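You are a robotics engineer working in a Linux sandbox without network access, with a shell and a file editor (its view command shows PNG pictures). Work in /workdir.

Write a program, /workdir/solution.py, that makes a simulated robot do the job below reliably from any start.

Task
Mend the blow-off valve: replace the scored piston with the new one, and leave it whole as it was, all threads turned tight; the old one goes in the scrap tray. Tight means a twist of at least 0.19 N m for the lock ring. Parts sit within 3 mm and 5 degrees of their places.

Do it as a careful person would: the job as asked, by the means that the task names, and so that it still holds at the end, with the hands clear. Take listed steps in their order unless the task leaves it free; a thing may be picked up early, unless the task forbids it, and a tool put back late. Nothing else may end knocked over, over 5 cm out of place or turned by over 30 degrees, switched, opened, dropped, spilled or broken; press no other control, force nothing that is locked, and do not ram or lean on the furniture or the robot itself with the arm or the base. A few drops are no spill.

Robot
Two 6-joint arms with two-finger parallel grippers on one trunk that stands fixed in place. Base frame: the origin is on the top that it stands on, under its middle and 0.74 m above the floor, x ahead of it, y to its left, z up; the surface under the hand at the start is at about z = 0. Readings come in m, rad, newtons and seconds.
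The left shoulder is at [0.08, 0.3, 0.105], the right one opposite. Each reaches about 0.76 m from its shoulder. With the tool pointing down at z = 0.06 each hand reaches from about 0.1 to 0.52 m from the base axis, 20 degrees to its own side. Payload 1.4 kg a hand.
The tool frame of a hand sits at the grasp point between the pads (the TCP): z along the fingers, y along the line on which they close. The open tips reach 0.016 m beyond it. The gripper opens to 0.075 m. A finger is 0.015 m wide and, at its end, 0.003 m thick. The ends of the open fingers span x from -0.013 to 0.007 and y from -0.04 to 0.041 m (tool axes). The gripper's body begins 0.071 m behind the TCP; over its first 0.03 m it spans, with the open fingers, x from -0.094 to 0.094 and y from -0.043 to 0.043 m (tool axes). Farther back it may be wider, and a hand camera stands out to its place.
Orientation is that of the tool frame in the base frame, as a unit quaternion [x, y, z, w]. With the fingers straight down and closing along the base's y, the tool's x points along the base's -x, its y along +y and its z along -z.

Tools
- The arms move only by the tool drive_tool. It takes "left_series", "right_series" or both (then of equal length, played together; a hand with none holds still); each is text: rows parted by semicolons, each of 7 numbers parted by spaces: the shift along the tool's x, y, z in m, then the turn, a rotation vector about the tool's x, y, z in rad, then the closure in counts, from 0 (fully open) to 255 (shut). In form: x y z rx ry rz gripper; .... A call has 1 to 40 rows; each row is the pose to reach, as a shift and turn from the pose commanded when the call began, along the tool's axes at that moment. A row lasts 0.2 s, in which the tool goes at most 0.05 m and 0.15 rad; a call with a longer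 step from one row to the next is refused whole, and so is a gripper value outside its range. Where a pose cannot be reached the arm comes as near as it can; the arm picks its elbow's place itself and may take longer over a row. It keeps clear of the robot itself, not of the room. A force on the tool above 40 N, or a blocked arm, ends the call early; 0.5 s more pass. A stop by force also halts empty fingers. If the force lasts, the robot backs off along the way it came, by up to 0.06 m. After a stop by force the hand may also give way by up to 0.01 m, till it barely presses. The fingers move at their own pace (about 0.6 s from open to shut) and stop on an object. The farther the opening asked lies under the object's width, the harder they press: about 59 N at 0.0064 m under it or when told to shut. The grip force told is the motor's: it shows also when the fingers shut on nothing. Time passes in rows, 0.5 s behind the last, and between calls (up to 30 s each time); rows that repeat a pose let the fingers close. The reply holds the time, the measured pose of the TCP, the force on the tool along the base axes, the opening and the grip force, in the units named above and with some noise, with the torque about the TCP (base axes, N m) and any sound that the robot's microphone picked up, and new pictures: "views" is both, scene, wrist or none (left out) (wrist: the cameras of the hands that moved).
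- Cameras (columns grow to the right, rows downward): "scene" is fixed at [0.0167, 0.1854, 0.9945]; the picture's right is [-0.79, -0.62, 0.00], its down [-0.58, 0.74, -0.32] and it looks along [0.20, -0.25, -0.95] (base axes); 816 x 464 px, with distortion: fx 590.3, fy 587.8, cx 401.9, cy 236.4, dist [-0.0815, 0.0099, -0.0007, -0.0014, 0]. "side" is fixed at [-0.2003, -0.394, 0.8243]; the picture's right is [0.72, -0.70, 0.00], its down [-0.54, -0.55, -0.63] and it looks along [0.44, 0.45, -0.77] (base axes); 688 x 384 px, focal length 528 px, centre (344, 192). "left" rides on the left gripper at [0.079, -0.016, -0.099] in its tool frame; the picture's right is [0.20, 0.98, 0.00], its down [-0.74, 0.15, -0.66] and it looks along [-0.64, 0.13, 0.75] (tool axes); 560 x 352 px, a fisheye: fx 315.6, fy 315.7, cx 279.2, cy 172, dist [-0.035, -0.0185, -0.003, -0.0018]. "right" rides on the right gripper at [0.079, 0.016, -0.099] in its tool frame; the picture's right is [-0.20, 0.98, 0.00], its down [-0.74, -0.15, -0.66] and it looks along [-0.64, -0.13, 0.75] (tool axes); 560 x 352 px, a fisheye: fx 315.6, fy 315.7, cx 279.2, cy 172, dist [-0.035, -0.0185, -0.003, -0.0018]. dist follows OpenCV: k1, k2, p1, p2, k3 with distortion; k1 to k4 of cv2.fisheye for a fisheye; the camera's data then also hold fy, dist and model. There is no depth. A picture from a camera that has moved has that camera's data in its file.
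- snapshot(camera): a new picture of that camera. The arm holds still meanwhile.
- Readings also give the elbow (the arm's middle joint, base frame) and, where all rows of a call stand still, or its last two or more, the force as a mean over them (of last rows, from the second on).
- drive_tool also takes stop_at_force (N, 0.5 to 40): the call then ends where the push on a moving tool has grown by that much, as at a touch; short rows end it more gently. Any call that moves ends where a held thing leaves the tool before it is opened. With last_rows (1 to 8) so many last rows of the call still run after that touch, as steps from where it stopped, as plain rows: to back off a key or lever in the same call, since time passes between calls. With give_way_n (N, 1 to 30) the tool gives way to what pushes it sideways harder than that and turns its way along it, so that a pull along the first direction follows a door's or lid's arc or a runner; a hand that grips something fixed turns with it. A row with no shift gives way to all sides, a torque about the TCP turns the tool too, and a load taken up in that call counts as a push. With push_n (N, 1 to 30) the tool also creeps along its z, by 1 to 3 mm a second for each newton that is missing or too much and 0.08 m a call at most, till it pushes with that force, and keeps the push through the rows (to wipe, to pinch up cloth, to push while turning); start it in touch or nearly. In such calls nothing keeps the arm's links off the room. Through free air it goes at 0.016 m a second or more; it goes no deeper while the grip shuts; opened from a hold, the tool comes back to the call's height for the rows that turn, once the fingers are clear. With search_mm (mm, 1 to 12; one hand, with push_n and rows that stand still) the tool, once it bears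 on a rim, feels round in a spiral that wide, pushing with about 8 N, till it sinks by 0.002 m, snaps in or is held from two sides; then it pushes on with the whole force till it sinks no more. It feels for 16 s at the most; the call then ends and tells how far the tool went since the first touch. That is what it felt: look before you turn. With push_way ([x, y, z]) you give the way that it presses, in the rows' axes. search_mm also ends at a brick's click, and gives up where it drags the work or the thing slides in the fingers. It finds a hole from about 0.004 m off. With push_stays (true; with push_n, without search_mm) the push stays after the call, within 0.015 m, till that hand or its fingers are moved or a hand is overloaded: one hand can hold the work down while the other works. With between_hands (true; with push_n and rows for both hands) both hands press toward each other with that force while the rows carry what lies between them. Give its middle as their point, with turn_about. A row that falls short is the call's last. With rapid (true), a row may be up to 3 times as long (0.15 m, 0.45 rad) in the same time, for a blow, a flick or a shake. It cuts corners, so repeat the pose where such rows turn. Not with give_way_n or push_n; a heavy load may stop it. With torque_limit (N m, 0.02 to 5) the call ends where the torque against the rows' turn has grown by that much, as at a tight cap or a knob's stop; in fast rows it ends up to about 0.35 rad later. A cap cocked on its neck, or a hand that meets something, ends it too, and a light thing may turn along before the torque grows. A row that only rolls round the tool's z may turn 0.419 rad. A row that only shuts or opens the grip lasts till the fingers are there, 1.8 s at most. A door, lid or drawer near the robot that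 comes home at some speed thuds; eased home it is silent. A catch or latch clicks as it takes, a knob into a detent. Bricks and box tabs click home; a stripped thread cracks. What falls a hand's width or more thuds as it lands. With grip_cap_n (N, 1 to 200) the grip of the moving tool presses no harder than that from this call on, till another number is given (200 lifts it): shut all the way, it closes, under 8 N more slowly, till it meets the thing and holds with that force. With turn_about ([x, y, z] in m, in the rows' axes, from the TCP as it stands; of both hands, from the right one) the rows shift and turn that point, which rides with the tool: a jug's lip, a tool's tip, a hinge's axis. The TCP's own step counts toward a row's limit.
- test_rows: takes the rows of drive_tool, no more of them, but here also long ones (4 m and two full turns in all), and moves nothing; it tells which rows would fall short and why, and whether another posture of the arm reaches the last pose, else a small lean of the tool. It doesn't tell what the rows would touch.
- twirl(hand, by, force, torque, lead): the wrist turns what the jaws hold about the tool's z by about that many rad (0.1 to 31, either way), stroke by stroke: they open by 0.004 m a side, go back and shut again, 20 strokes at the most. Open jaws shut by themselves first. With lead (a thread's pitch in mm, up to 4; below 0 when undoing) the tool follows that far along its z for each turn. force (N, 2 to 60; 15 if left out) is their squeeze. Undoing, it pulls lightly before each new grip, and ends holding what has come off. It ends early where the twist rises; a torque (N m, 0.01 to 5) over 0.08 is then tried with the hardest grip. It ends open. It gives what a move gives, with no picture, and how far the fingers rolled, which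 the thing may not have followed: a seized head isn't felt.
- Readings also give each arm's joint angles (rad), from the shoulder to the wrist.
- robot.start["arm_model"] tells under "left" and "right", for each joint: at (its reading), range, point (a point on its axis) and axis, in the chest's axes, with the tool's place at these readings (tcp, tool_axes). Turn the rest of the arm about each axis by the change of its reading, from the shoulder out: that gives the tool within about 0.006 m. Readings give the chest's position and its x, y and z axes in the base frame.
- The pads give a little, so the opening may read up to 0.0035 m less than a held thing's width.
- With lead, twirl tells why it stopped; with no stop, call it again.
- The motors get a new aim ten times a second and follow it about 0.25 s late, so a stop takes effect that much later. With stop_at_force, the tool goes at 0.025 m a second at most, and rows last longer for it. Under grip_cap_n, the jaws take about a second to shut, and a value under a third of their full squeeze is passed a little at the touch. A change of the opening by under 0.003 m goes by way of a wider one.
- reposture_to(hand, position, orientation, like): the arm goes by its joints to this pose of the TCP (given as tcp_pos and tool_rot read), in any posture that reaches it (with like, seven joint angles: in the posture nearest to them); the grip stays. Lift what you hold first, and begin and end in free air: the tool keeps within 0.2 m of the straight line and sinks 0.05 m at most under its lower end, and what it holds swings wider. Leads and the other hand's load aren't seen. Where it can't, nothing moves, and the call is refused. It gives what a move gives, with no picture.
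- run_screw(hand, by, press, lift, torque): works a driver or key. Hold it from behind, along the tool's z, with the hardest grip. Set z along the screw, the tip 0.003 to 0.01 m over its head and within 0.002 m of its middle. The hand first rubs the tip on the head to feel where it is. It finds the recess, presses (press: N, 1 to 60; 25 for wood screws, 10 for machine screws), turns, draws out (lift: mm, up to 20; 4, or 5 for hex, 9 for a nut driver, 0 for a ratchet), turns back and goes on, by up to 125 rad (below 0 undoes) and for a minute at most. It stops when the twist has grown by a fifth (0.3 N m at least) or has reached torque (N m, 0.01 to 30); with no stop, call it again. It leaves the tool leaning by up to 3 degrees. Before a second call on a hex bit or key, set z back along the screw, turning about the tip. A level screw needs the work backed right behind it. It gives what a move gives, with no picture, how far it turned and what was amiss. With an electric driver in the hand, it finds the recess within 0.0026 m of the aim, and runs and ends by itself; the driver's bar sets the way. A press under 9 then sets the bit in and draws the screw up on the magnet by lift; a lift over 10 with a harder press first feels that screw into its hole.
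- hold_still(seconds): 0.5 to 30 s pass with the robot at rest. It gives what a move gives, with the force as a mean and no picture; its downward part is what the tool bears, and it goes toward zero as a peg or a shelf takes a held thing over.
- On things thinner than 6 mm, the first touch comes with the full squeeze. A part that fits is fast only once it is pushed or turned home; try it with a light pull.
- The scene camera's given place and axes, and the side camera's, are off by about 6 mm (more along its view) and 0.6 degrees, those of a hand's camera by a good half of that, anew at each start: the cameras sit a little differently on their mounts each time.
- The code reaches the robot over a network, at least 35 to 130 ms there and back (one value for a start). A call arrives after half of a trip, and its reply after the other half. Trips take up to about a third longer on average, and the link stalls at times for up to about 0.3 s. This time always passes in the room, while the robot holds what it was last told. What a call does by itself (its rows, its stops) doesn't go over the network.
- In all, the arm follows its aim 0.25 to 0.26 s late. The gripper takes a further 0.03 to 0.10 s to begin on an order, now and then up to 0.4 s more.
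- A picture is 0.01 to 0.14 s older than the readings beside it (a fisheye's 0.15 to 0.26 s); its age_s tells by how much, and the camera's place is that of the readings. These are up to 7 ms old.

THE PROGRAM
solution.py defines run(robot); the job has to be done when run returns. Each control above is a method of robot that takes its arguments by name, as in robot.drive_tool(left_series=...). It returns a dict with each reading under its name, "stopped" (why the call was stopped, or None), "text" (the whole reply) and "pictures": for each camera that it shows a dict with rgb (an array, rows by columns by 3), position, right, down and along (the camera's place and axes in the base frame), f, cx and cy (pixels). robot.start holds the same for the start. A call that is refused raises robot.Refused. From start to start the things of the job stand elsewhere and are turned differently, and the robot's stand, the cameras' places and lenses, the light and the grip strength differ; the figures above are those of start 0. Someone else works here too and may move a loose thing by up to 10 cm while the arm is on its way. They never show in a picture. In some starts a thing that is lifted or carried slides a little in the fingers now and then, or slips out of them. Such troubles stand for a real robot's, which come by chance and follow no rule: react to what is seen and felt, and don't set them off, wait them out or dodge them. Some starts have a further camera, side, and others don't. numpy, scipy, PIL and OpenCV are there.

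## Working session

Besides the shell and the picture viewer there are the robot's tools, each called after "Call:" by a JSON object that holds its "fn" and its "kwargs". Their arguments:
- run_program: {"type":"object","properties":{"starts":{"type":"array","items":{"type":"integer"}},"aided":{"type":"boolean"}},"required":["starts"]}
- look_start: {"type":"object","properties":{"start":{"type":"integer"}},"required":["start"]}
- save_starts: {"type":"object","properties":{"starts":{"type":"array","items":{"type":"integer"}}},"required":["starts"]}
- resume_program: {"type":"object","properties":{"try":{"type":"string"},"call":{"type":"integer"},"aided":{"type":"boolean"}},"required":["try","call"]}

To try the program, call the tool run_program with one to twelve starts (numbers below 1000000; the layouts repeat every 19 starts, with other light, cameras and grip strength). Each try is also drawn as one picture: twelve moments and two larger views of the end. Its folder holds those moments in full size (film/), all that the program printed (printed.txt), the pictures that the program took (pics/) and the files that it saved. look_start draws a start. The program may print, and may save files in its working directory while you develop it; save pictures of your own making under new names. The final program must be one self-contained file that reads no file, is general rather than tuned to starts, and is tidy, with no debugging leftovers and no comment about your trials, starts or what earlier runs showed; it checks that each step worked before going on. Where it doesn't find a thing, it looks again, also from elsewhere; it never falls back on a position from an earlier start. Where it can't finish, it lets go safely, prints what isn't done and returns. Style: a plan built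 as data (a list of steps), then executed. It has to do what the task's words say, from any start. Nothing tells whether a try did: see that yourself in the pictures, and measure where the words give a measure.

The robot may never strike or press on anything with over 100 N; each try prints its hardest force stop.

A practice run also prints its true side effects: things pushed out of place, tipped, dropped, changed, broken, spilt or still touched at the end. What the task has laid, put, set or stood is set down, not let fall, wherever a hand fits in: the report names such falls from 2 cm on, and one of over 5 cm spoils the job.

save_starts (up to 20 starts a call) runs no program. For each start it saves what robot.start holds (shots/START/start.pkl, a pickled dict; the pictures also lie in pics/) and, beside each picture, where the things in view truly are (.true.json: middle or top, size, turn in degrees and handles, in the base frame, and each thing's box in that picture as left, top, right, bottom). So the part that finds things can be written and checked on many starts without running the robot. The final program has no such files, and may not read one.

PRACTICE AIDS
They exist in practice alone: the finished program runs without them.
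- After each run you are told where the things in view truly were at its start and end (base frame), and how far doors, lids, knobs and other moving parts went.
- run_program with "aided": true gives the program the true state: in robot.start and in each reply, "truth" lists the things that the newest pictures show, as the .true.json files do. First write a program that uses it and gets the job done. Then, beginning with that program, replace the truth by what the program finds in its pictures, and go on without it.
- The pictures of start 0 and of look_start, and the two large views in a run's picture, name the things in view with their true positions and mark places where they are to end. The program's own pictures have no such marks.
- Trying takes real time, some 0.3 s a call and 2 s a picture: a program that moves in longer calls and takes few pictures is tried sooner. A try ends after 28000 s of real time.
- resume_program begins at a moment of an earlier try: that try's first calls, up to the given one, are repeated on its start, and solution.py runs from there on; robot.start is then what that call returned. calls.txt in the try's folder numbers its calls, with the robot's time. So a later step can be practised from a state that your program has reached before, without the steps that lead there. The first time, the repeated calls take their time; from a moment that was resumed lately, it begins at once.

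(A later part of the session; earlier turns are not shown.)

```bash
cd /workdir; cat src/c_parts.py src/c_spot.py src/e_room.py
```

```text
# ---------------------------------------------------------------- the valve and its parts (mm)

PLATE = [Slab(49.6, 64.6, 1, 9.6, 36, (9.6, 1))]
BODY = [*PLATE, Slab(24.3, 40.4, 9.6, 15.7, 18, (15.7,)), Horn(),
        *(Turned([(3.75, 9.6, 0), (3.75, 11.9, 8)], at=(41 * a, 56 * b), flank=0) for a in (1, -1) for b in (1, -1)),
        Turned([(22.3, 15.7, 30), (22.3, 49.4, 0)]),
        Turned([(22.5, 49.4, 30), (22.8, 61.5, 40)], bore=19.2, marks=[(19.2, 61.5, 40)])]
WHOLE = BODY + [Turned([(28.5, 52.5, 40), (28.5, 71.2, 40)]),
                Turned([(18.5, 71, 0), (18.5, 104.6, 36), (15, 108, 30), (3, 108, 0), (3, 119, 0)])]
TRAY = [Slab(65, 50, 29.9, 30, 30, (30,))]
TRAY_FLOOR = 0.004
PITCH = 0.0015


class Part:
    """A loose part, its origin in the middle of its underside. It is gripped `grip` above that,
    where it is `width` wide. On the valve it sits at height `home`, and on its way there it is
    lined up at each of the heights `gates`, the first of which is clear of the valve. Unscrewed,
    it rests `rest` above its home. After a fall it may rest at one of the `tilts` (degrees), and is
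    then gripped `waist` along its axis, where it is `girth` wide. In a picture, at least the share
    `fill` of it has its tint."""

    def __init__(self, name, tint, shape, width, grip, home, gates, waist, tilts=(90,), girth=None, rest=0.0, fill=0.6):
        self.name, self.tint, self.shape, self.fill = name, tint, shape, fill
        self.width, self.grip, self.home, self.gates = width * MM, grip * MM, home * MM, np.array(gates) * MM
        self.waist, self.tilts, self.girth = waist * MM, np.array([0, *tilts]) * DEG, (girth or width) * MM
        self.rest = rest * MM
        self.outline = np.vstack([solid.outline[:, :2] for solid in shape])
        self.radius, self.height = self.outline.max(0)

    def depth(self, tilt):
        """How far it reaches below its origin."""
        return max(0, (self.outline @ [abs(np.sin(tilt)), -np.cos(tilt)]).max())

    def resting(self, point, yaw=0.0, tilt=0.0):
        """Its pose with its waist over a point of the table and its top tipped toward yaw."""
        return pose(point + self.depth(tilt) * UP - self.waist * np.sin(tilt) * heading(yaw), turn(yaw * UP) @ turn([0, tilt, 0]))

    def foot(self, T):
        """The point of the table under its waist."""
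        return np.r_[carry(T, self.waist * UP)[:2], T[2, 3] - self.depth(tilt_of(T))]

    def settled(self, T):
        """The resting pose that is nearest to T."""
        return self.resting(self.foot(T), top_way(T), self.tilts[abs(self.tilts - tilt_of(T)).argmin()])

    def top(self, T):
        return T[2, 3] + self.depth(np.pi - tilt_of(T))

    def span(self, T):
        return self.girth if posture(T) else self.width


PISTON = [Turned([(15.8, 0.5, 40), (15.8, 24.8, 0), (15.3, 25.9, 40), (7, 26, 0), (7, 28.5, 0), (5.8, 28.6, 0),
                  (5.8, 52.5, 0), (4.4, 54.3, 16)], flank=10)]
RING = Part("lock ring", "dark",
            [Turned([(28.7, 0.5, 48), (28.7, 18.8, 48)], bore=23, marks=[(23, 0.5, 36)]),
             Turned([(28.7, 15, 0), (28.7, 18.8, 0)], bore=19.2, marks=[(19.2, 18.8, 36)])],
            57, 19, 52, (124, 97), 9.5, (90, 180), rest=5, fill=0.5)
DOME = Part("dome", "grey",
            [Turned([(18.5, 0, 0), (18.5, 6, 0), (22.7, 6, 0), (22.7, 9.2, 40), (18.4, 9.2, 30), (18.5, 48.7, 36),
                     (15, 52, 30), (3, 52, 0), (3, 63, 0)])],
            36.5, 33, 56, (105, 66), 31, (96,), fill=0.2)
SEAT = Part("spring seat", "red", [Turned([(6.7, 0, 48), (8, 3, 0), (13.7, 3.1, 40), (13.7, 14.5, 40)])],
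            27.3, 19.5, 85, (92,), 8.8, (90, 180))
SPRING = Part("spring", "yellow", [Turned([(12.2, 1, 40), (12.2, 32, 40)], bore=8.7, marks=[(8.7, 32, 30)], flank=12)],
              24.4, 28, 56, (89, 63), 16, fill=0.45)
OLD_PISTON = Part("scored piston", "dark", PISTON, 11.3, 51, 30, (67, 60), 15, girth=31.6)
NEW_PISTON = Part("new piston", "yellow", PISTON, 11.3, 51, 30, (67, 60), 15, girth=31.6)


# ---------------------------------------------------------------- finding things by colour and outline

MAT = np.array([0.37, 0.50, 0.39], np.float32)


def tints(view):
    """Masks by colour, once the light has been evened out on the green mat."""
    image = cv2.GaussianBlur(view.rgb.astype(np.float32) / 255, (0, 0), 0.9)
    hue, sat, value = cv2.split(cv2.cvtColor(image, cv2.COLOR_RGB2HSV))
    green = (abs(hue - 125) < 50) & (sat > 0.13) & (sat < 0.6) & (value > 0.2)
    if green.mean() > 0.02:
        hue, sat, value = cv2.split(cv2.cvtColor(image * MAT / np.median(image[green], 0), cv2.COLOR_RGB2HSV))
    masks = {"mat": (abs(hue - 128) < 35) & (sat > 0.15) & (sat < 0.5) & (value > 0.2),
             "red": (abs(hue - 180) > 162) & (sat > 0.5) & (value > 0.13),
             "yellow": (abs(hue - 47) < 24) & (sat > 0.5) & (value > 0.13),
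             "grey": (sat < 0.15) & (value > 0.3),
             "white": (sat < 0.25) & (value > 0.68)}
    masks["dark"] = (value < 0.27) & ~masks["mat"] & ~masks["red"] & ~(masks["yellow"] & (value > 0.2))
    masks["metal"] = ~(masks["mat"] | masks["red"] | masks["yellow"])
    return {name: mask & ~view.hidden for name, mask in masks.items()}


def disc(radius):
    return cv2.getStructuringElement(cv2.MORPH_ELLIPSE, (2 * int(radius) + 1,) * 2)


def patches(view, mask, level, close, thin, shrink=0.0):
    """The mask as seen from above on a level, with gaps closed, thin things dropped and the rest
    shrunk: the outline of each patch (m), largest first."""
    cell, corner = 0.002, np.array([-0.1, -0.65])
    x, y = np.meshgrid(np.arange(450) * cell + corner[0], np.arange(650) * cell + corner[1])
    uv = view.project(np.dstack([x, y, 0 * x + level])).astype(np.float32)
    plan = cv2.remap(mask.astype(np.uint8), uv[..., 0], uv[..., 1], cv2.INTER_NEAREST)
    plan = cv2.morphologyEx(plan, cv2.MORPH_CLOSE, disc(close / cell))
    plan = cv2.morphologyEx(plan, cv2.MORPH_OPEN, np.ones((int(thin / cell) + 1,) * 2, np.uint8))
    plan = cv2.erode(plan, disc(shrink / cell))
    outlines = sorted(cv2.findContours(plan, cv2.RETR_EXTERNAL, cv2.CHAIN_APPROX_NONE)[0], key=cv2.contourArea)
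    return [(outline[:, 0] * cell + corner).astype(np.float32) for outline in outlines[::-1]]


def oblong(outline):
    """The rectangle round an outline: its pose, with x along the long side, and its two sides."""
    (x, y), sides, angle = cv2.minAreaRect(outline)
    return pose([x, y, 0], turn((angle + 90 * (sides[1] > sides[0])) * DEG * UP)), max(sides), min(sides)


def squared_up(view, bases):
    """A picture from above, placed so that it shows the inner ends of the arms' foot plates where they are."""
    end = np.array([[36, 40, 2], [36, 100, 2], [-36, 100, 2], [-36, 40, 2]]) * MM
    outlines = [base + end * [1, -np.sign(base[1]), 1] for base in bases]
    P, D = joined(line(a, b, 14, 0.1) for points in outlines for a, b in zip(points, points[1:]))
    P, D, eye = P[view.shows(P)], D[view.shows(P)], pose(view.eye)
    if len(P) < 30:
        return view
    start = search_edges(view, P, D, 34, turns=np.linspace(-0.03, 0.03, 7), zooms=np.linspace(0.98, 1.02, 5))
    T, support, _ = fit_edges([view], lambda _, T: (carry(T, P - view.eye), D @ T[:3, :3].T), start @ eye, eye,
                              [0.008] * 3 + [0.012] * 3, blurs=(2.5, 1.5, 1, 0.7))
    return view.placed(eye @ inv(T) @ view.T) if support > 0.65 else view


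def fit_valve(view, shape, guess, reach, others=()):
    return fit_shape(view, shape, guess, [0.03, 0.03, 1e-4, 1e-4, 1e-4, 0.1], others, reach=reach, blurs=(1.5, 1, 0.7, 0.6))


def find_valve(view):
    cores = map(oblong, patches(view, tints(view)["metal"], 0.01, 0.006, 0, shrink=0.038))
    spots = [T[:3, 3] for T, length, _ in cores if length < 0.13 and T[0, 3] > 0.1 and norm(T[:3, 3]) < 0.6]
    best = None, 0.6
    for yaw in sorted(np.arange(-13, 13) * np.pi / 26, key=abs):
        best = max([best, *(fit_valve(view, WHOLE, pose(spot, turn(yaw * UP)), 16) for spot in spots)], key=lambda fit: fit[1])
        if best[1] > 0.7:
            break
    return best[0]


def find_nearby(view, shape, expected, others, distances):
    """The valve's pose in a hand's picture, and its support. It is sought close to where it is
    expected, then more widely, and then all round that at some distances."""
    best = fit_shape(view, BODY, expected, [0.003] * 3 + [0.01] * 3, others, reach=10)[:2]
    for shift in [0 * UP] + [distance * heading(a) for distance in distances for a in np.arange(8) * np.pi / 4]:
        if best[1] > 0.72:
            break
        T, support, _ = fit_shape(view, shape, shifted(expected, shift), [0.02] * 3 + [0.1] * 3, others,
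                                  reach=70, turns=(-0.07, 0, 0.07), zooms=(0.92, 1, 1.08))
        seen, due = (len(visible_edges(view, shape, at, others)[0]) for at in (T, expected))
        if support > best[1] + 0.05 and seen > due / 2:
            best = T, support
    return best


def find_tray(view):
    for outline in patches(view, tints(view)["red"], 0.028, 0.02, 0.05):
        T, length, breadth = oblong(outline)
        if 0.115 < length < 0.165 and 0.085 < breadth < 0.135:
            return fit_shape(view, TRAY, T, [0.01, 0.01, 1e-4, 1e-4, 1e-4, 0.05], blurs=(2.5, 1.5, 1))[0]
    return None


def find_leaflet(view):
    """The ends of the leaflet's lower edge."""
    for outline in patches(view, tints(view)["white"], 0, 0.008, 0.006):
        if cv2.contourArea(outline) > 0.015 and 0.22 < outline[:, 0].min() < 0.6:
            corners = cv2.approxPolyDP(cv2.convexHull(outline), 0.01, True)[:, 0]
            sides = [(a, b) for a, b in zip(corners, np.roll(corners, -1, 0)) if abs(a[1] - b[1]) > 0.2 and a[0] + b[0] < 1.3]
            if sides:
                return sorted(min(sides, key=lambda side: side[0][0] + side[1][0]), key=lambda end: end[1])
    return None


def silhouette(view, part, T):
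    mask = np.zeros(view.hidden.shape, np.uint8)
    a = np.arange(16) * np.pi / 8
    circles = [view.project(carry(T, np.c_[r * np.cos(a), r * np.sin(a), 0 * a + z])) for r, z in part.outline]
    for pair in zip(circles, circles[1:]):
        cv2.fillConvexPoly(mask, cv2.convexHull(np.round(16 * np.vstack(pair)).astype(np.int32)), 1, shift=4)
    return mask


def coloured(view, mask, part, T):
    """The share of the part's outline that has its colour, and the share of a seam round it."""
    inside = silhouette(view, part, T)
    seam = cv2.dilate(inside, disc(5)) > cv2.dilate(inside, disc(2))
    inside, seam = (inside > 0) & ~view.hidden, seam & ~view.hidden
    return mask[inside].sum() / max(inside.sum(), 30), mask[seam].sum() / max(seam.sum(), 30)


ON_TABLE = np.array([0.01, 0.01, 0.002, 0.015, 0.015, 0.2])


def fit_resting(view, part, guess, others):
    """A part's pose, the share of its edges that are borne out, and a merit that also counts how many they are."""
    size = min(view.focal[0] * part.radius / norm(guess[:3, 3] - view.eye), 150)
    T, support, _ = max((fit_shape(view, part.shape, guess, ON_TABLE, others, reach=reach,
                                   turns=np.linspace(-0.2, 0.2, 5) if quarters(guess) == 1 else (0,),
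                                   blurs=(2.5, 1.5, 0.9, 0.7) if view.fisheye else (1.8, 1.2, 0.7))
                         for reach in (0, int(0.7 * size) + 2)), key=lambda fit: fit[1])
    return T, support, (support - 0.45) * len(visible_edges(view, part.shape, T, others)[0])


def guesses(view, part, pixel):
    """The ways in which a part may rest on the table with its middle at a pixel."""
    for tilt in part.tilts:
        for yaw in np.arange(12 if np.sin(tilt) > 0.5 else 1) * np.pi / 6:
            T = part.resting(np.zeros(3), yaw, tilt)
            middle = carry(T, part.height * (0.8 if part is DOME and not tilt else 0.45) * UP)
            yield shifted(T, view.on_level(pixel, middle[2]) - middle)


def find_part(view, part, allowed, others=(), best=None, record=8):
    """The pose of a part that rests on the table, whichever way up, at a point that is `allowed`.
    The pose `best` stands unless the merit `record` is beaten."""
    mask = tints(view)[part.tint]
    spots = cv2.morphologyEx(mask.astype(np.uint8), cv2.MORPH_OPEN, np.ones((3, 3), np.uint8))
    _, _, stats, middles = cv2.connectedComponentsWithStats(cv2.morphologyEx(spots, cv2.MORPH_CLOSE, disc(3 * view.fisheye)))
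    for area, middle in zip(stats[1:, 4], middles[1:]):
        for T in guesses(view, part, middle) if view.rays(middle)[2] < -0.3 else ():
            if allowed(part.foot(T)) and 0.12 < area / (silhouette(view, part, T).sum() + 1) < 1.8:
                T, support, merit = fit_resting(view, part, T, others)
                share, seam = coloured(view, mask, part, T)
                if merit > record and support > (0.6 if quarters(T) and not view.fisheye else 0.5) and share > part.fill and seam < 0.5:
                    best, record = T, merit
    return best


def find_again(view, part, guess, others, doubt=0.0):
    """The pose of a part that should rest about as guessed, or None. In a shadow its colour makes up for
    missing edges. If no more than the share `doubt` of them bear the guess out, a better fit is sought."""
    T, support, merit = fit_resting(view, part, part.settled(guess), others)
    pale = min(0.45, 1.25 * part.fill)
    if support < np.interp(coloured(view, tints(view)[part.tint], part, T)[0], (pale, pale + 0.1, 0.85, 0.95), (0.62, 0.48, 0.48, 0.35)):
        T, merit = None, 0
    if T is None or support <= doubt:
        T = find_part(view, part, lambda p: norm((p - part.foot(guess))[:2]) < 0.035, others, T, max(merit + 5, 8))
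    return T


def askew_guesses(views, masks, part, centre):
    """For every way that a part may be turned, the pose near a point at which the pictures show most of its edges,
    and their number. Only places that show its colour are tried."""
    grid, reach = centre + np.mgrid[-18:19, -18:19, -18:19].reshape(3, -1).T * 0.002, 100
    shares = [cv2.blur(mask.astype(np.float32), (int(2 * view.focal[0] * part.radius / norm(centre - view.eye)),) * 2)[v, u]
              for view, mask in zip(views, masks) for u, v in [np.clip(view.project(grid), 0, view.size - 1).astype(int).T]]
    grid = grid[(np.mean(shares, 0) > part.fill / 2) & (grid[:, 2] > 0.055)]
    cells = [np.clip(np.round((view.project(grid) - view.project(centre) + reach) / 2), 0, reach).astype(int).T for view in views]
    for tilt in np.arange(13 if len(grid) else 0) * np.pi / 12:
        for yaw in np.linspace(0, 2 * np.pi, 1 + int(23 * np.sin(tilt)), endpoint=False):
            T = pose(centre, turn(yaw * UP) @ turn([0, tilt, 0])) @ pose(-part.height / 2 * UP)
            edges = [visible_edges(view, part.shape, T) for view in views]
            votes = sum(edge_votes(view, P, D, reach)[v, u] - 0.2 * len(P) for view, (P, D), (u, v) in zip(views, edges, cells) if len(P))
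            yield shifted(T, grid[np.argmax(votes)] - centre), np.max(votes)


def find_lodged(views, part, home, centre, others):
    """The pose of a part that several pictures show at its home or turned anyhow near a point, or None."""
    masks = [tints(view)[part.tint] for view in views]
    likely = sorted(askew_guesses(views, masks, part, centre), key=lambda guess: -guess[1])[:12]
    best, record = None, 11 * len(views)
    for guess in [home, shifted(home, 0.004 * UP), *(T for T, _ in likely)]:
        T, support, count = fit_edges(views, lambda view, T: visible_edges(view, part.shape, T, others), guess, guess, [0.01] * 3 + [0.3] * 3)
        share = np.mean([coloured(view, mask, part, T)[0] for view, mask in zip(views, masks)])
        if (support - 0.45) * count > record and share > part.fill and carry(T, part.height / 2 * UP)[2] > 0.052:
            best, record = T, (support - 0.45) * count
    return best


def find_hold(view, part, expected, others):
    """Where a part sits in the fingers, in the hand's frame. It may have slid down or swung."""
    T, support, _ = fit_shape(view, part.shape, expected, [0.0012, 0.001, 0.003, 0.01, 0.03, 1e-3], others)
    if support < 0.68:
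        gripped = expected @ pose(norm(expected[:3, 3]) * UP)
        fits = [fit_shape(view, part.shape, gripped @ pose(-z * UP, turn([0, swing, 0])), [0.003, 0.001, 0.004, 0.01, 0.1, 1e-3], others)
                for z in np.arange(part.grip - 0.004, part.height + 0.018, 0.004) for swing in (0, 0.2, -0.2)]
        slid, better, _ = max(fits, key=lambda fit: fit[1])
        if better > support + 0.1:
            return slid, better
    return T, support


# ---------------------------------------------------------------- what stands where

class Block:
    """An obstacle: a box whose upright edges are rounded outward by `radius`."""

    def __init__(self, T, half, radius=0.0):
        self.inverse, self.half, self.radius = inv(T), np.array(half), radius

    def distance(self, points):
        q = abs(carry(self.inverse, points)) - self.half
        across = norm(np.maximum(q[..., :2], 0), axis=-1) + np.minimum(q[..., :2].max(-1), 0) - self.radius
        return np.hypot(np.maximum(across, 0), np.maximum(q[..., 2], 0)) + np.minimum(np.maximum(across, q[..., 2]), 0)


def post(point, radius, height):
    return Block(pose([point[0], point[1], 0]), (0, 0, height), radius)


class Bench:
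    """Where things were last seen."""

    LEAFLET_LEAN, LEAFLET_HEIGHT = 27 * DEG, 0.3

    def __init__(self, bases):
        self.bases = bases
        self.valve = self.tray = self.leaflet = None
        self.stack = [OLD_PISTON, SPRING, SEAT, DOME, RING]
        self.loose = {}
        self.strayed = {}       # the parts that had to be sought, with the places that they were missed at

    @property
    def axis(self):
        return self.valve[:3, 3]

    @property
    def shape(self):
        return WHOLE if RING in self.stack else BODY

    @property
    def top(self):
        return max([0.062, *(part.home + part.height for part in self.stack), *(part.top(T) for part, T in self.loose.items() if aloft(T))])

    def spot(self, view, part, guess, close=False):
        """Notes where a loose part rests. One that has strayed may have landed any way up."""
        doubt = 0.0 if close else 1.0 if part in self.strayed else 0.72
        T = find_again(view, part, guess, self.bodies(but=part), doubt)
        if T is None:
            self.strayed.setdefault(part, []).extend([] if close else [part.foot(guess)])
            raise Mishap(f"the {part.name} is not where it should be")
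        self.loose[part] = T
        return T

    def aligned(self, view):
        """A fixed camera's picture, shifted so that it shows the valve where that is known to stand."""
        if self.valve is None:
            return view
        T, support, _ = fit_valve(view, self.shape, self.valve, 30, self.bodies())
        return view.placed(shifted(view.T, (self.axis - T[:3, 3]) * (support > 0.55)))

    def seek(self, view, part):
        """Where a picture shows a part on the table, or None. Things of its tint are hidden, as they would merge with it."""
        alike = [(other.shape, T) for other, T in self.loose.items() if other.tint == part.tint]
        for shape, T in alike + [(PLATE, self.valve)] * (part.tint == "dark"):
            view.hide(all_edges(view, shape, T)[0])
        return find_part(view, part, lambda point: self.may_rest(part, point), self.bodies())

    def on_valve(self, part, lift=0.0):
        return shifted(self.valve, (part.home + lift) * UP)

    def sits(self, part, T):
        miss = gap(T, self.on_valve(part))
        return norm(miss[:2]) < 0.003 and tilt_of(T) < 4 * DEG and -0.004 < miss[2] < part.rest + 0.003

    def bodies(self, but=None):
        return ([(part.shape, self.on_valve(part)) for part in self.stack if part is not but]
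                + [(part.shape, T) for part, T in self.loose.items() if part is not but])

    def fixtures(self, but=()):
        blocks = [post((0, 0), 0.055, 0.08), post((0, 0), 0.04, 0.6)] + [post(base, 0.045, 0.15) for base in self.bases]
        if self.valve is not None:
            blocks.append(Block(self.valve, (0.05, 0.065, 0.016)))
            if "valve" not in but:
                blocks += [post(self.axis, 0.029, self.top), Block(self.valve, (0.053, 0.017, 0.05))]
        if self.tray is not None and "tray" not in but:
            blocks.append(Block(self.tray, (0.066, 0.051, 0.03)))
        if self.leaflet is not None:
            a, b = self.leaflet
            R = turn(np.arctan2(a[0] - b[0], b[1] - a[1]) * UP) @ turn([0, self.LEAFLET_LEAN, 0])
            face = pose(np.r_[(a + b) / 2, 0], R) @ pose([0.1, 0, 0])
            blocks.append(Block(face, (0.1, norm(a - b) / 2, self.LEAFLET_HEIGHT)))
        return blocks

    def obstacles(self, but=()):
        return (self.fixtures(but) + [Block(pose(base), (0.04, 0.105, 0.012)) for base in self.bases]
                + [Block(T @ pose(part.height / 2 * UP), (0, 0, part.height / 2), part.radius)
                   for part, T in self.loose.items() if part not in but])

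    def may_rest(self, part, point):
        """Whether a part is to be sought at a point: where the hands work, nothing known stands
        and it has not been sought in vain twice already."""
        return (point[0] > -0.02 and min(norm(point - base) for base in self.bases) < 0.56
                and all(block.distance(point) > 0 for block in self.fixtures(["tray"] * (part is OLD_PISTON)))
                and all(norm((point - other.foot(T))[:2]) > 0.022 for other, T in self.loose.items())
                and sum(norm((point - miss)[:2]) < 0.02 for miss in self.strayed.get(part, [])) < 2)

    def in_tray(self, part):
        return part in self.loose and Block(self.tray, (0.055, 0.04, 0.03)).distance(part.foot(self.loose[part])) < 0

    def clearance(self, points, but=()):
        return min(block.distance(points).min() for block in self.obstacles(but))
```

```bash
cd /workdir; cat src/d_hand.py
```

```text
# ---------------------------------------------------------------- one arm with its hand

OPEN = 0.075
BENT_ELBOW = 0.46
BALL = np.array([np.cos(b) * heading(a) + np.sin(b) * UP for a in np.arange(8) * np.pi / 4 for b in (-1.2, -0.6, 0, 0.6)])
# Outlines of the finger next to the camera and of the other one: x, outward from the pad, z (mm).
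FINGERS = np.array([
    [[5.3, 24.8, -51.0], [5.45, 7.66, -10.2], [5.4, 2.7, 17.66], [4.84, 0, 16.74], [-11.45, 0, 11.25], [-31.67, 0, -26.58]],
    [[5.88, 24.41, -51.22], [6.17, 7.1, -10.61], [6.3, 2.2, 16.12], [5.26, 0, 16.4], [-6.63, 0, 15.95], [-33.95, 0, -20.16]],
])


class Chain:
    """Forward and inverse kinematics from the robot's arm model."""

    def __init__(self, model, chest):
        used = norm(model["axis"], axis=1) > 0.5
        self.used = used
        self.rest = np.array(model["at"])[used]
        self.low, self.high = np.array(model["range"])[used].T
        self.low[2] = BENT_ELBOW
        self.points = carry(chest, np.array(model["point"])[used])
        self.axes = np.array(model["axis"])[used] @ chest[:3, :3].T
        self.axes /= norm(self.axes, axis=1, keepdims=True)
        self.tool = chest @ pose(model["tcp"], Rotation.from_matrix(np.array(model["tool_axes"]).T).as_matrix())

    def forward(self, q):
        """The tool's pose and its Jacobian."""
        T, axes, points = np.eye(4), [], []
        for angle, axis, point in zip(q - self.rest, self.axes, self.points):
            axes.append(T[:3, :3] @ axis)
            points.append(carry(T, point))
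            R = turn(angle * axis)
            T = T @ pose(point - R @ point, R)
        T = T @ self.tool
        return T, np.c_[np.cross(axes, T[:3, 3] - np.array(points)), axes].T

    def inverse(self, target):
        """Joint angles for a pose, their limits ignored; None where it is out of reach."""
        q = self.rest.copy()
        offset = target[:2, 3] - self.points[0, :2]
        bearing = np.arctan2(offset[1], offset[0])
        q[0] = bearing * self.axes[0, 2]
        q[5] = wrap(yaw_of(target) - bearing) * self.axes[5, 2]
        for _ in range(40):
            T, J = self.forward(q)
            miss = gap(target, T)
            if norm(miss) < 1e-5:
                return q
            step = np.linalg.solve(J.T @ J + 1e-5 * np.eye(6), J.T @ miss)
            q = q + step * min(1, 0.4 / abs(step).max())
        return None


class Hand:
    """Moves in true poses. What the motors read is corrected by joint offsets and a shift,
    both learnt from the camera's fixes on the valve, and by what the last fix left over."""

    OFFSET_SPREAD = np.r_[np.array([2, 0.4, 0.4, 3.5, 2.5, 2.5]) * DEG, 0.015, 0.008, 0.008]
    JIGGLE = np.array([1, 1, -1, 1, 1, -1]) * 0.001
    MOST_SAG = np.array([0.003, 0.003, 0.006, 0.01, 0.01, 0.01])
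    FIX_SPREAD = np.r_[np.array([0.7, 0.7, 0.7]) * MM, np.array([0.2, 0.2, 0.25]) * DEG]

    def __init__(self, link, name):
        self.link, self.name = link, name
        self.side = 1 if name == "left" else -1
        state = link.state
        chest = pose(state["chest position"], np.array(state["chest axes"]).T)
        self.chain = Chain(state["arm_model"][name], chest)
        self.base = self.chain.points[0] * [1, 1, 0]
        self.mount = inv(self.read()) @ View(state["pictures"][name]).T
        self.closure, self.aim, self.sag = 0, self.read(), np.zeros(6)
        self.offsets, self.leftover = np.zeros(9), np.zeros(6)
        self.information = np.diag(self.OFFSET_SPREAD ** -2)
        self.evidence = np.zeros(9)
        self._learn(self.read(), np.array([0.012, 0.012, 0.006, 1, 1, 1]))

    # ---- readings

    def reading(self, key):
        return self.link.state[f"{self.name}_{key}"]

    @property
    def width(self):
        return self.reading("width")

    @property
    def empty(self):
        return self.closure < 255 or self.width < 0.003

    @property
    def joints(self):
        return np.array(self.reading("joint angles"))[self.chain.used]

    def read(self):
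        return pose(self.reading("tcp_pos"), Rotation.from_quat(self.reading("tool_rot")).as_matrix())

    def _modelled(self):
        q = self.joints
        bend = self.chain.forward(q + self.offsets[:6])[0] @ inv(self.chain.forward(q)[0])
        return shifted(bend @ self.read(), self.offsets[6:])

    @property
    def T(self):
        """Where the tool truly is, as far as is known."""
        return nudge(self._modelled(), self.leftover)

    def _learn(self, true, spread):
        H = np.c_[self.chain.forward(self.joints + self.offsets[:6])[1], np.eye(6)[:, :3]]
        seen = gap(true, self._modelled()) + H @ self.offsets
        self.information += H.T / spread ** 2 @ H
        self.evidence += H.T / spread ** 2 @ seen
        self.offsets = np.linalg.solve(self.information, self.evidence)

    def fix(self, true, spread=0.0):
        self._learn(true, np.hypot(self.FIX_SPREAD, spread))
        self.leftover = gap(true, self._modelled())

    def joints_for(self, target):
        q = self.chain.inverse(shifted(nudge(target, -self.leftover), -self.offsets[6:]))
        return None if q is None else q - self.offsets[:6]

    def slack(self, q):
        """How far (rad) each joint may still go, both as it reads and as it truly stands."""
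        if q is None:
            return np.full(6, -0.1)
        both = np.array([q, q + self.offsets[:6]])
        return np.minimum(both - self.chain.low, self.chain.high - both).min(0) - 0.04

    def radius(self, T):
        return norm(T[:2, 3] - self.base[:2])

    def bearing(self, point):
        return np.arctan2(point[1] - self.base[1], point[0] - self.base[0])

    def hull(self, poses, opening):
        """Points on the outside of the hand at some poses, and of the motor that stands out from its wrist."""
        half = opening / MM / 2
        fingers = [[x, side * y, z] for z, back, thick in ((16, -8, 3), (0, -20, 6), (-20, -35, 12), (-40, -60, 21), (-65, -94, 28))
                   for x in np.linspace(6, back, 4) for y in (half, half + thick) for side in (1, -1)]
        body = [[x, y, z] for x in (6, -44, -94) for y in (-45, 0, 45) for z in (-71, -100)]
        wrist = [[r * np.cos(a) - 44, r * np.sin(a), z] for r, z in ((35, -140), (70, -200), (70, -240)) for a in np.arange(8) * np.pi / 4]
        camera = [[x, y * self.side, z] for x in (60, 97) for y in (-34, -16, 3) for z in (-85, -120)]
        points = [carry(T, np.array(fingers + body + wrist + camera) * MM) for T in poses]
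        for T in poses:
            joint = carry(T, [-0.044, 0, -0.16])
            outward = np.cross(np.cross(heading(self.bearing(joint)), UP), T[:3, 2])
            points.append(joint + 0.07 * outward / norm(outward) + 0.035 * BALL)
        return np.vstack(points)

    # ---- camera

    def _finger(self, which, outline):
        sign = (1 - 2 * which) * -self.side
        outline = np.array(outline) * MM
        return outline * [1, sign, 1] + [0, sign * self.width / 2, 0]

    def find_mount(self):
        """Finds where the camera sits on the hand from the outlines of the open fingers."""
        view = self.link.picture(self.name).placed(self.mount)
        outlines = [self._finger(which, outline) for which, outline in enumerate(FINGERS)]
        P, D = joined(line(a, b, count, 0.12) for points in outlines for a, b, count in zip(points, points[1:], (14, 8, 2, 4, 20)))
        start = search_edges(view, P, D, 24, zooms=(0.94, 0.97, 1, 1.03, 1.06))
        start = pose(carry(start, P.mean(0)) - P.mean(0))
        T, support, _ = fit_edges([view], lambda _, T: (carry(T, P), D @ T[:3, :3].T), start, np.eye(4),
                                  [0.004] * 3 + [0.2 * DEG] * 3, blurs=(5, 3, 2, 1.2, 0.7, 0.5))
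        if support > 0.6:
            self.mount = inv(T) @ self.mount
        return support > 0.6

    def look(self):
        view = self.link.picture(self.name).placed(self.mount)
        covered = np.zeros(view.hidden.shape, np.uint8)
        for which, finger in enumerate(FINGERS):
            for inner in [*finger[4:], [-58, 0, -70]], [[6, 0, -70]]:
                points = self._finger(which, [[6, 28, -75], [6, 27, -56], *finger[:4], *inner, [6, 0, -85]])
                border = np.vstack([line(a, b, 5, 0)[0] for a, b in zip(points, np.roll(points, -1, 0))])
                cv2.fillPoly(covered, [np.round(view.project(border)).astype(np.int32)], 1)
        covered[int(view.project([0.03, 0, -0.062])[1]):] = 1
        view.hidden = cv2.dilate(covered, np.ones((7, 7), np.uint8)) > 0
        return view.placed(self.T @ self.mount)

    # ---- motion

    def _series(self, poses):
        rows = [" ".join(f"{x:.5f}" for x in gap(T, np.eye(4))) + f" {self.closure}" for T in poses]
        return {f"{self.name}_series": ";".join(rows)}

    def reaches(self, target):
        """Whether the robot lets the hand go to a pose, a little nearer its base and up, without meeting itself."""
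        if min(self.radius(target), self.radius(target @ pose(-0.2 * UP))) > 0.18:
            return True
        bearing = self.bearing(target[:3, 3])
        way = [downward(self.base + 0.22 * heading(a) + 0.12 * UP, a) for a in np.linspace(self.bearing(self.aim[:3, 3]), bearing, 4)]
        way += [shifted(target, out * heading(bearing) + z * UP) for out, z in ((0.07, 0), (-0.008, 0), (-0.008, 0.03))]
        return "fall short" not in self.link.call("test_rows", **self._series([inv(self.aim) @ self._as_read(T) for T in way]))["text"]

    def rows(self, poses, **options):
        """Plays poses given relative to the present command."""
        reply = self.link.call("drive_tool", **self._series(poses), **options)
        stop = reply["stopped"] or "out of reach" in reply["text"] and f"the {self.name} hand fell short"
        self.aim = self.read() if stop else self.aim @ poses[-1]
        if stop:
            raise Mishap(stop)
        if self.closure == 255 and self.empty:
            raise Mishap("the fingers have shut on nothing")

    def _as_read(self, target):
        """The pose to command for a true one. Where wrist or elbow go no farther, the hand goes
        lower if it is close to the arm's base; else its tips swing outward."""
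        outward = np.cross(heading(self.bearing(target[:3, 3])), UP)
        relief = np.r_[0, 0, -0.25, 0, 0, 0] if self.radius(target) < 0.16 else np.r_[0, 0, 0, outward]
        for _ in range(25):
            q = self.joints_for(target)
            lack = -self.slack(q)[2:4].min()
            if lack <= 0:
                return nudge(self.chain.forward(q)[0], self.sag)
            target = nudge(target, min(lack + 0.003, 0.05) * relief)
        raise Mishap(f"the {self.name} hand cannot reach {np.round(target[:3, 3], 2)}")

    def follow(self, targets, step=0.025, jiggle=False):
        """Commands a line through true poses, on from the last command. A jiggle at its end
        shakes the joints out of their friction, so that they land where they are told."""
        path = [self.aim]
        for target in targets:
            start, way = path[-1], gap(self._as_read(target), path[-1])
            count = int(max(1, np.ceil(norm(way[:3]) / step), np.ceil(norm(way[3:]) / 0.14)))
            path += [nudge(start, way * (i + 1) / count) for i in range(count)]
        end = path[-1]
        if jiggle:
            q = self.chain.inverse(end)
            path += [self.chain.forward(q + swing * self.JIGGLE)[0] for swing in (16, -12, 8, -4)]
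        path = path[1:] + [end]
        for first in range(0, len(path), 40):
            self.rows([inv(self.aim) @ T for T in path[first:first + 40]])

    def settle(self, *targets, within=1.5 * MM, **options):
        """Lands on the last target, in free air. What the arm sags under its command is made up for."""
        for _ in range(3):
            self.follow(targets, jiggle=True, **options)
            targets, miss = targets[-1:], gap(targets[-1], self.T)
            self.sag = np.clip(0.2 * self.sag + 0.8 * gap(self.aim, self.read()), -self.MOST_SAG, self.MOST_SAG)
            if norm(miss[:2]) < within and abs(miss[2]) < 1.5 * within:
                return True
        return False

    def jaws(self, width, **options):
        self.closure = int(np.clip(round(255 * (1 - width / OPEN)), 0, 255))
        self.rows([np.eye(4)], **options)


class Link:
    """The robot, with its newest readings."""

    def __init__(self, robot):
        self.robot, self.state = robot, dict(robot.start)

    def call(self, name, **arguments):
        try:
            reply = getattr(self.robot, name)(**arguments)
        except self.robot.Refused as refusal:
            raise Mishap(str(refusal))
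        self.state.update({key: value for key, value in reply.items() if key != "pictures"})
        return reply

    def picture(self, camera):
        return View(self.call("snapshot", camera=camera)["pictures"][camera])
```

Call:
{"fn": "run_program", "kwargs": {"starts": [2041,2042,2043,2044,2045,2046,2047,2048], "aided": true}}

```text
start 2041: the program ran to its end; ended at 1630 s after 904 calls; force stops 0; side effects: bv dome is still touched; picture: runs/038_start2041/film.png
truly, at the start (base frame, m): new piston middle [0.363, 0.029, 0.027], turned -30.0 degrees; valve dome middle [0.265, 0.08, 0.088], turned -90.0 degrees; lock ring middle [0.265, 0.08, 0.062], turned -90.0 degrees; scrap top [0.25, -0.11, 0.004], turned -90.0 degrees; leaflet middle [0.532, 0.154, 0.133], turned -83.0 degrees; scrap tray middle [0.25, -0.11, 0.015], turned -90.0 degrees; aerosol can middle [0.68, -0.48, 0.098], turned -76.0 degrees; sealed tub middle [0.68, 0.63, 0.025], turned -104.0 degrees
truly, at the end (base frame, m): new piston middle [0.265, 0.08, 0.057], turned 27.0 degrees; piston spring middle [0.266, 0.08, 0.072], turned 124.0 degrees; spring seat middle [0.265, 0.08, 0.093], turned -123.0 degrees; valve dome middle [0.139, 0.177, 0.02], turned 129.0 degrees; lock ring middle [0.264, 0.245, 0.01], turned -113.0 degrees; scored piston middle [0.252, -0.108, 0.031], turned -122.0 degrees; scrap top [0.25, -0.11, 0.004], turned -90.0 degrees; scrap tray middle [0.25, -0.11, 0.015], turned -90.0 degrees; leaflet middle [0.532, 0.154, 0.133], turned -83.0 degrees
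FAILED put_on dome 10 attempts failed

start 2042: the program ran to its end; ended at 368 s after 180 calls; force stops 0; side effects: none; picture: runs/038_start2042/film.png
truly, at the start (base frame, m): new piston middle [0.328, 0.117, 0.027], turned -143.0 degrees; valve dome middle [0.315, -0.07, 0.088], turned -90.0 degrees; lock ring middle [0.315, -0.07, 0.062], turned -90.0 degrees; scrap top [0.3, -0.26, 0.004], turned -90.0 degrees; scrap tray middle [0.3, -0.26, 0.015], turned -90.0 degrees; leaflet middle [0.541, -0.071, 0.133], turned -86.0 degrees; sealed tub middle [0.73, 0.48, 0.025], turned -104.0 degrees
truly, at the end (base frame, m): new piston middle [0.328, 0.117, 0.027], turned -143.0 degrees; piston spring middle [0.314, -0.07, 0.072], turned -90.0 degrees; spring seat middle [0.411, 0.007, 0.023], turned -26.0 degrees; valve dome middle [0.387, -0.013, 0.02], turned -41.0 degrees; lock ring middle [0.172, -0.04, 0.01], turned -104.0 degrees; scored piston middle [0.315, -0.07, 0.057], turned -90.0 degrees; scrap top [0.3, -0.26, 0.004], turned -90.0 degrees; scrap tray middle [0.3, -0.26, 0.015], turned -90.0 degrees; leaflet middle [0.541, -0.071, 0.133], turned -86.0 degrees
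FAILED lay_aside dome the spring seat is nowhere to be seen

start 2043: the program ran to its end; ended at 930 s after 545 calls; force stops 0; side effects: none; picture: runs/038_start2043/film.png
truly, at the start (base frame, m): new piston middle [0.14, 0.243, 0.027], turned 153.0 degrees; valve dome middle [0.315, 0.08, 0.088], turned -90.0 degrees; lock ring middle [0.315, 0.08, 0.062], turned -90.0 degrees; scrap top [0.3, -0.11, 0.004], turned -90.0 degrees; scrap tray middle [0.3, -0.11, 0.015], turned -90.0 degrees; leaflet middle [0.544, 0.092, 0.133], turned -95.0 degrees; aerosol can middle [0.73, -0.48, 0.098], turned -76.0 degrees
truly, at the end (base frame, m): new piston middle [0.314, 0.08, 0.057], turned 180.0 degrees; piston spring middle [0.314, 0.08, 0.072], turned -82.0 degrees; valve dome middle [0.379, 0.038, 0.026], turned -117.0 degrees; lock ring middle [0.171, 0.033, 0.01], turned -161.0 degrees; scored piston middle [0.303, -0.109, 0.031], turned -16.0 degrees; scrap top [0.3, -0.11, 0.004], turned -90.0 degrees; scrap tray middle [0.3, -0.11, 0.015], turned -90.0 degrees; leaflet middle [0.544, 0.092, 0.133], turned -95.0 degrees
FAILED put_on dome the spring seat is nowhere to be seen

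start 2044: the program ran to its end; ended at 1121 s after 578 calls; force stops 0; side effects: none; picture: runs/038_start2044/film.png
truly, at the start (base frame, m): new piston middle [0.12, 0.151, 0.027], turned -87.0 degrees; valve dome middle [0.315, 0.08, 0.088], turned -90.0 degrees; lock ring middle [0.315, 0.08, 0.062], turned -90.0 degrees; scrap top [0.3, -0.11, 0.004], turned -90.0 degrees; leaflet middle [0.556, 0.156, 0.133], turned -94.0 degrees; scrap tray middle [0.3, -0.11, 0.015], turned -90.0 degrees; aerosol can middle [0.73, -0.48, 0.098], turned -76.0 degrees
truly, at the end (base frame, m): new piston middle [0.315, 0.08, 0.057], turned -140.0 degrees; piston spring middle [0.314, 0.08, 0.072], turned -91.0 degrees; spring seat middle [0.442, 0.045, 0.023], turned 119.0 degrees; valve dome middle [0.418, 0.063, 0.02], turned -154.0 degrees; lock ring middle [0.169, 0.048, 0.01], turned -161.0 degrees; scored piston middle [0.301, -0.107, 0.031], turned -121.0 degrees; scrap top [0.3, -0.11, 0.004], turned -90.0 degrees; scrap tray middle [0.3, -0.11, 0.015], turned -90.0 degrees
FAILED put_on dome the spring seat is nowhere to be seen

start 2045: the program ran to its end; ended at 1567 s after 813 calls; force stops 0; side effects: none; picture: runs/038_start2045/film.png
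truly, at the start (base frame, m): new piston middle [0.401, 0.213, 0.027], turned 136.0 degrees; valve dome middle [0.315, 0.03, 0.088], turned -90.0 degrees; lock ring middle [0.315, 0.03, 0.062], turned -90.0 degrees; scrap top [0.3, -0.16, 0.004], turned -90.0 degrees; scrap tray middle [0.3, -0.16, 0.015], turned -90.0 degrees; leaflet middle [0.573, 0.096, 0.133], turned -85.0 degrees; aerosol can middle [0.73, -0.53, 0.098], turned -76.0 degrees; sealed tub middle [0.73, 0.58, 0.025], turned -104.0 degrees
truly, at the end (base frame, m): new piston middle [0.315, 0.03, 0.057], turned 5.0 degrees; valve dome middle [0.315, 0.03, 0.088], turned -11.0 degrees; lock ring middle [0.315, 0.03, 0.062], turned 92.0 degrees; scored piston middle [0.3, -0.171, 0.031], turned -167.0 degrees; scrap top [0.299, -0.174, 0.004], turned -91.0 degrees; scrap tray middle [0.299, -0.174, 0.015], turned -91.0 degrees
The lock ring is home, at a twist of 0.71 N m as read.

start 2046: the program ran to its end; ended at 1361 s after 827 calls; force stops 0; side effects: none; picture: runs/038_start2046/film.png
truly, at the start (base frame, m): new piston middle [0.102, -0.018, 0.027], turned -1.0 degrees; valve dome middle [0.215, 0.08, 0.088], turned -90.0 degrees; lock ring middle [0.215, 0.08, 0.062], turned -90.0 degrees; scrap top [0.2, -0.11, 0.004], turned -90.0 degrees; leaflet middle [0.469, 0.131, 0.133], turned -76.0 degrees; scrap tray middle [0.2, -0.11, 0.015], turned -90.0 degrees; aerosol can middle [0.63, -0.48, 0.098], turned -76.0 degrees
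truly, at the end (base frame, m): new piston middle [0.215, 0.08, 0.057], turned 15.0 degrees; piston spring middle [0.215, 0.08, 0.072], turned -87.0 degrees; spring seat middle [0.215, 0.079, 0.093], turned 18.0 degrees; valve dome middle [0.149, 0.281, 0.02], turned -180.0 degrees; lock ring middle [0.249, 0.245, 0.01], turned -94.0 degrees; scored piston middle [0.201, -0.111, 0.031], turned 131.0 degrees; scrap top [0.2, -0.11, 0.004], turned -90.0 degrees; leaflet middle [0.469, 0.131, 0.133], turned -76.0 degrees; scrap tray middle [0.2, -0.11, 0.015], turned -90.0 degrees
FAILED put_on dome 10 attempts failed

start 2047: the program ran to its end; ended at 1553 s after 1124 calls; force stops 0; side effects: bv spring is still touched; picture: runs/038_start2047/film.png
truly, at the start (base frame, m): new piston middle [0.182, 0.112, 0.027], turned -13.0 degrees; valve dome middle [0.265, -0.02, 0.088], turned -90.0 degrees; lock ring middle [0.265, -0.02, 0.062], turned -90.0 degrees; scrap top [0.25, -0.21, 0.004], turned -90.0 degrees; leaflet middle [0.498, -0.154, 0.133], turned -80.0 degrees; scrap tray middle [0.25, -0.21, 0.015], turned -90.0 degrees; sealed tub middle [0.68, 0.53, 0.025], turned -104.0 degrees; aerosol can middle [0.68, -0.58, 0.098], turned -76.0 degrees
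truly, at the end (base frame, m): new piston middle [0.265, -0.029, 0.075], turned -116.0 degrees; piston spring middle [0.266, -0.013, 0.097], turned -141.0 degrees; valve dome middle [0.155, -0.027, 0.031], turned -28.0 degrees; lock ring middle [0.113, -0.102, 0.01], turned -131.0 degrees; scored piston middle [0.253, -0.208, 0.031], turned -15.0 degrees; scrap top [0.25, -0.21, 0.004], turned -90.0 degrees; scrap tray middle [0.25, -0.21, 0.015], turned -90.0 degrees; leaflet middle [0.498, -0.154, 0.133], turned -80.0 degrees
FAILED put_on spring 10 attempts failed

start 2048: the program ran to its end; ended at 1353 s after 774 calls; force stops 0; side effects: bv dome is still touched; bv scrap is still touched; picture: runs/038_start2048/film.png
truly, at the start (base frame, m): new piston middle [0.158, 0.195, 0.027], turned 27.0 degrees; valve dome middle [0.215, 0.08, 0.088], turned -90.0 degrees; lock ring middle [0.215, 0.08, 0.062], turned -90.0 degrees; scrap top [0.2, -0.11, 0.004], turned -90.0 degrees; leaflet middle [0.477, 0.054, 0.133], turned -106.0 degrees; scrap tray middle [0.2, -0.11, 0.015], turned -90.0 degrees; aerosol can middle [0.63, -0.48, 0.098], turned -76.0 degrees; sealed tub middle [0.63, 0.63, 0.025], turned -104.0 degrees
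truly, at the end (base frame, m): new piston middle [0.215, 0.08, 0.057], turned -63.0 degrees; valve dome middle [0.289, -0.095, 0.02], turned -159.0 degrees; lock ring middle [0.259, 0.24, 0.01], turned -92.0 degrees; scored piston middle [0.219, -0.112, 0.031], turned -8.0 degrees; scrap top [0.219, -0.108, 0.004], turned -94.0 degrees; scrap tray middle [0.219, -0.108, 0.015], turned -94.0 degrees; leaflet middle [0.478, 0.054, 0.133], turned -106.0 degrees
FAILED put_on dome 10 attempts failed
```

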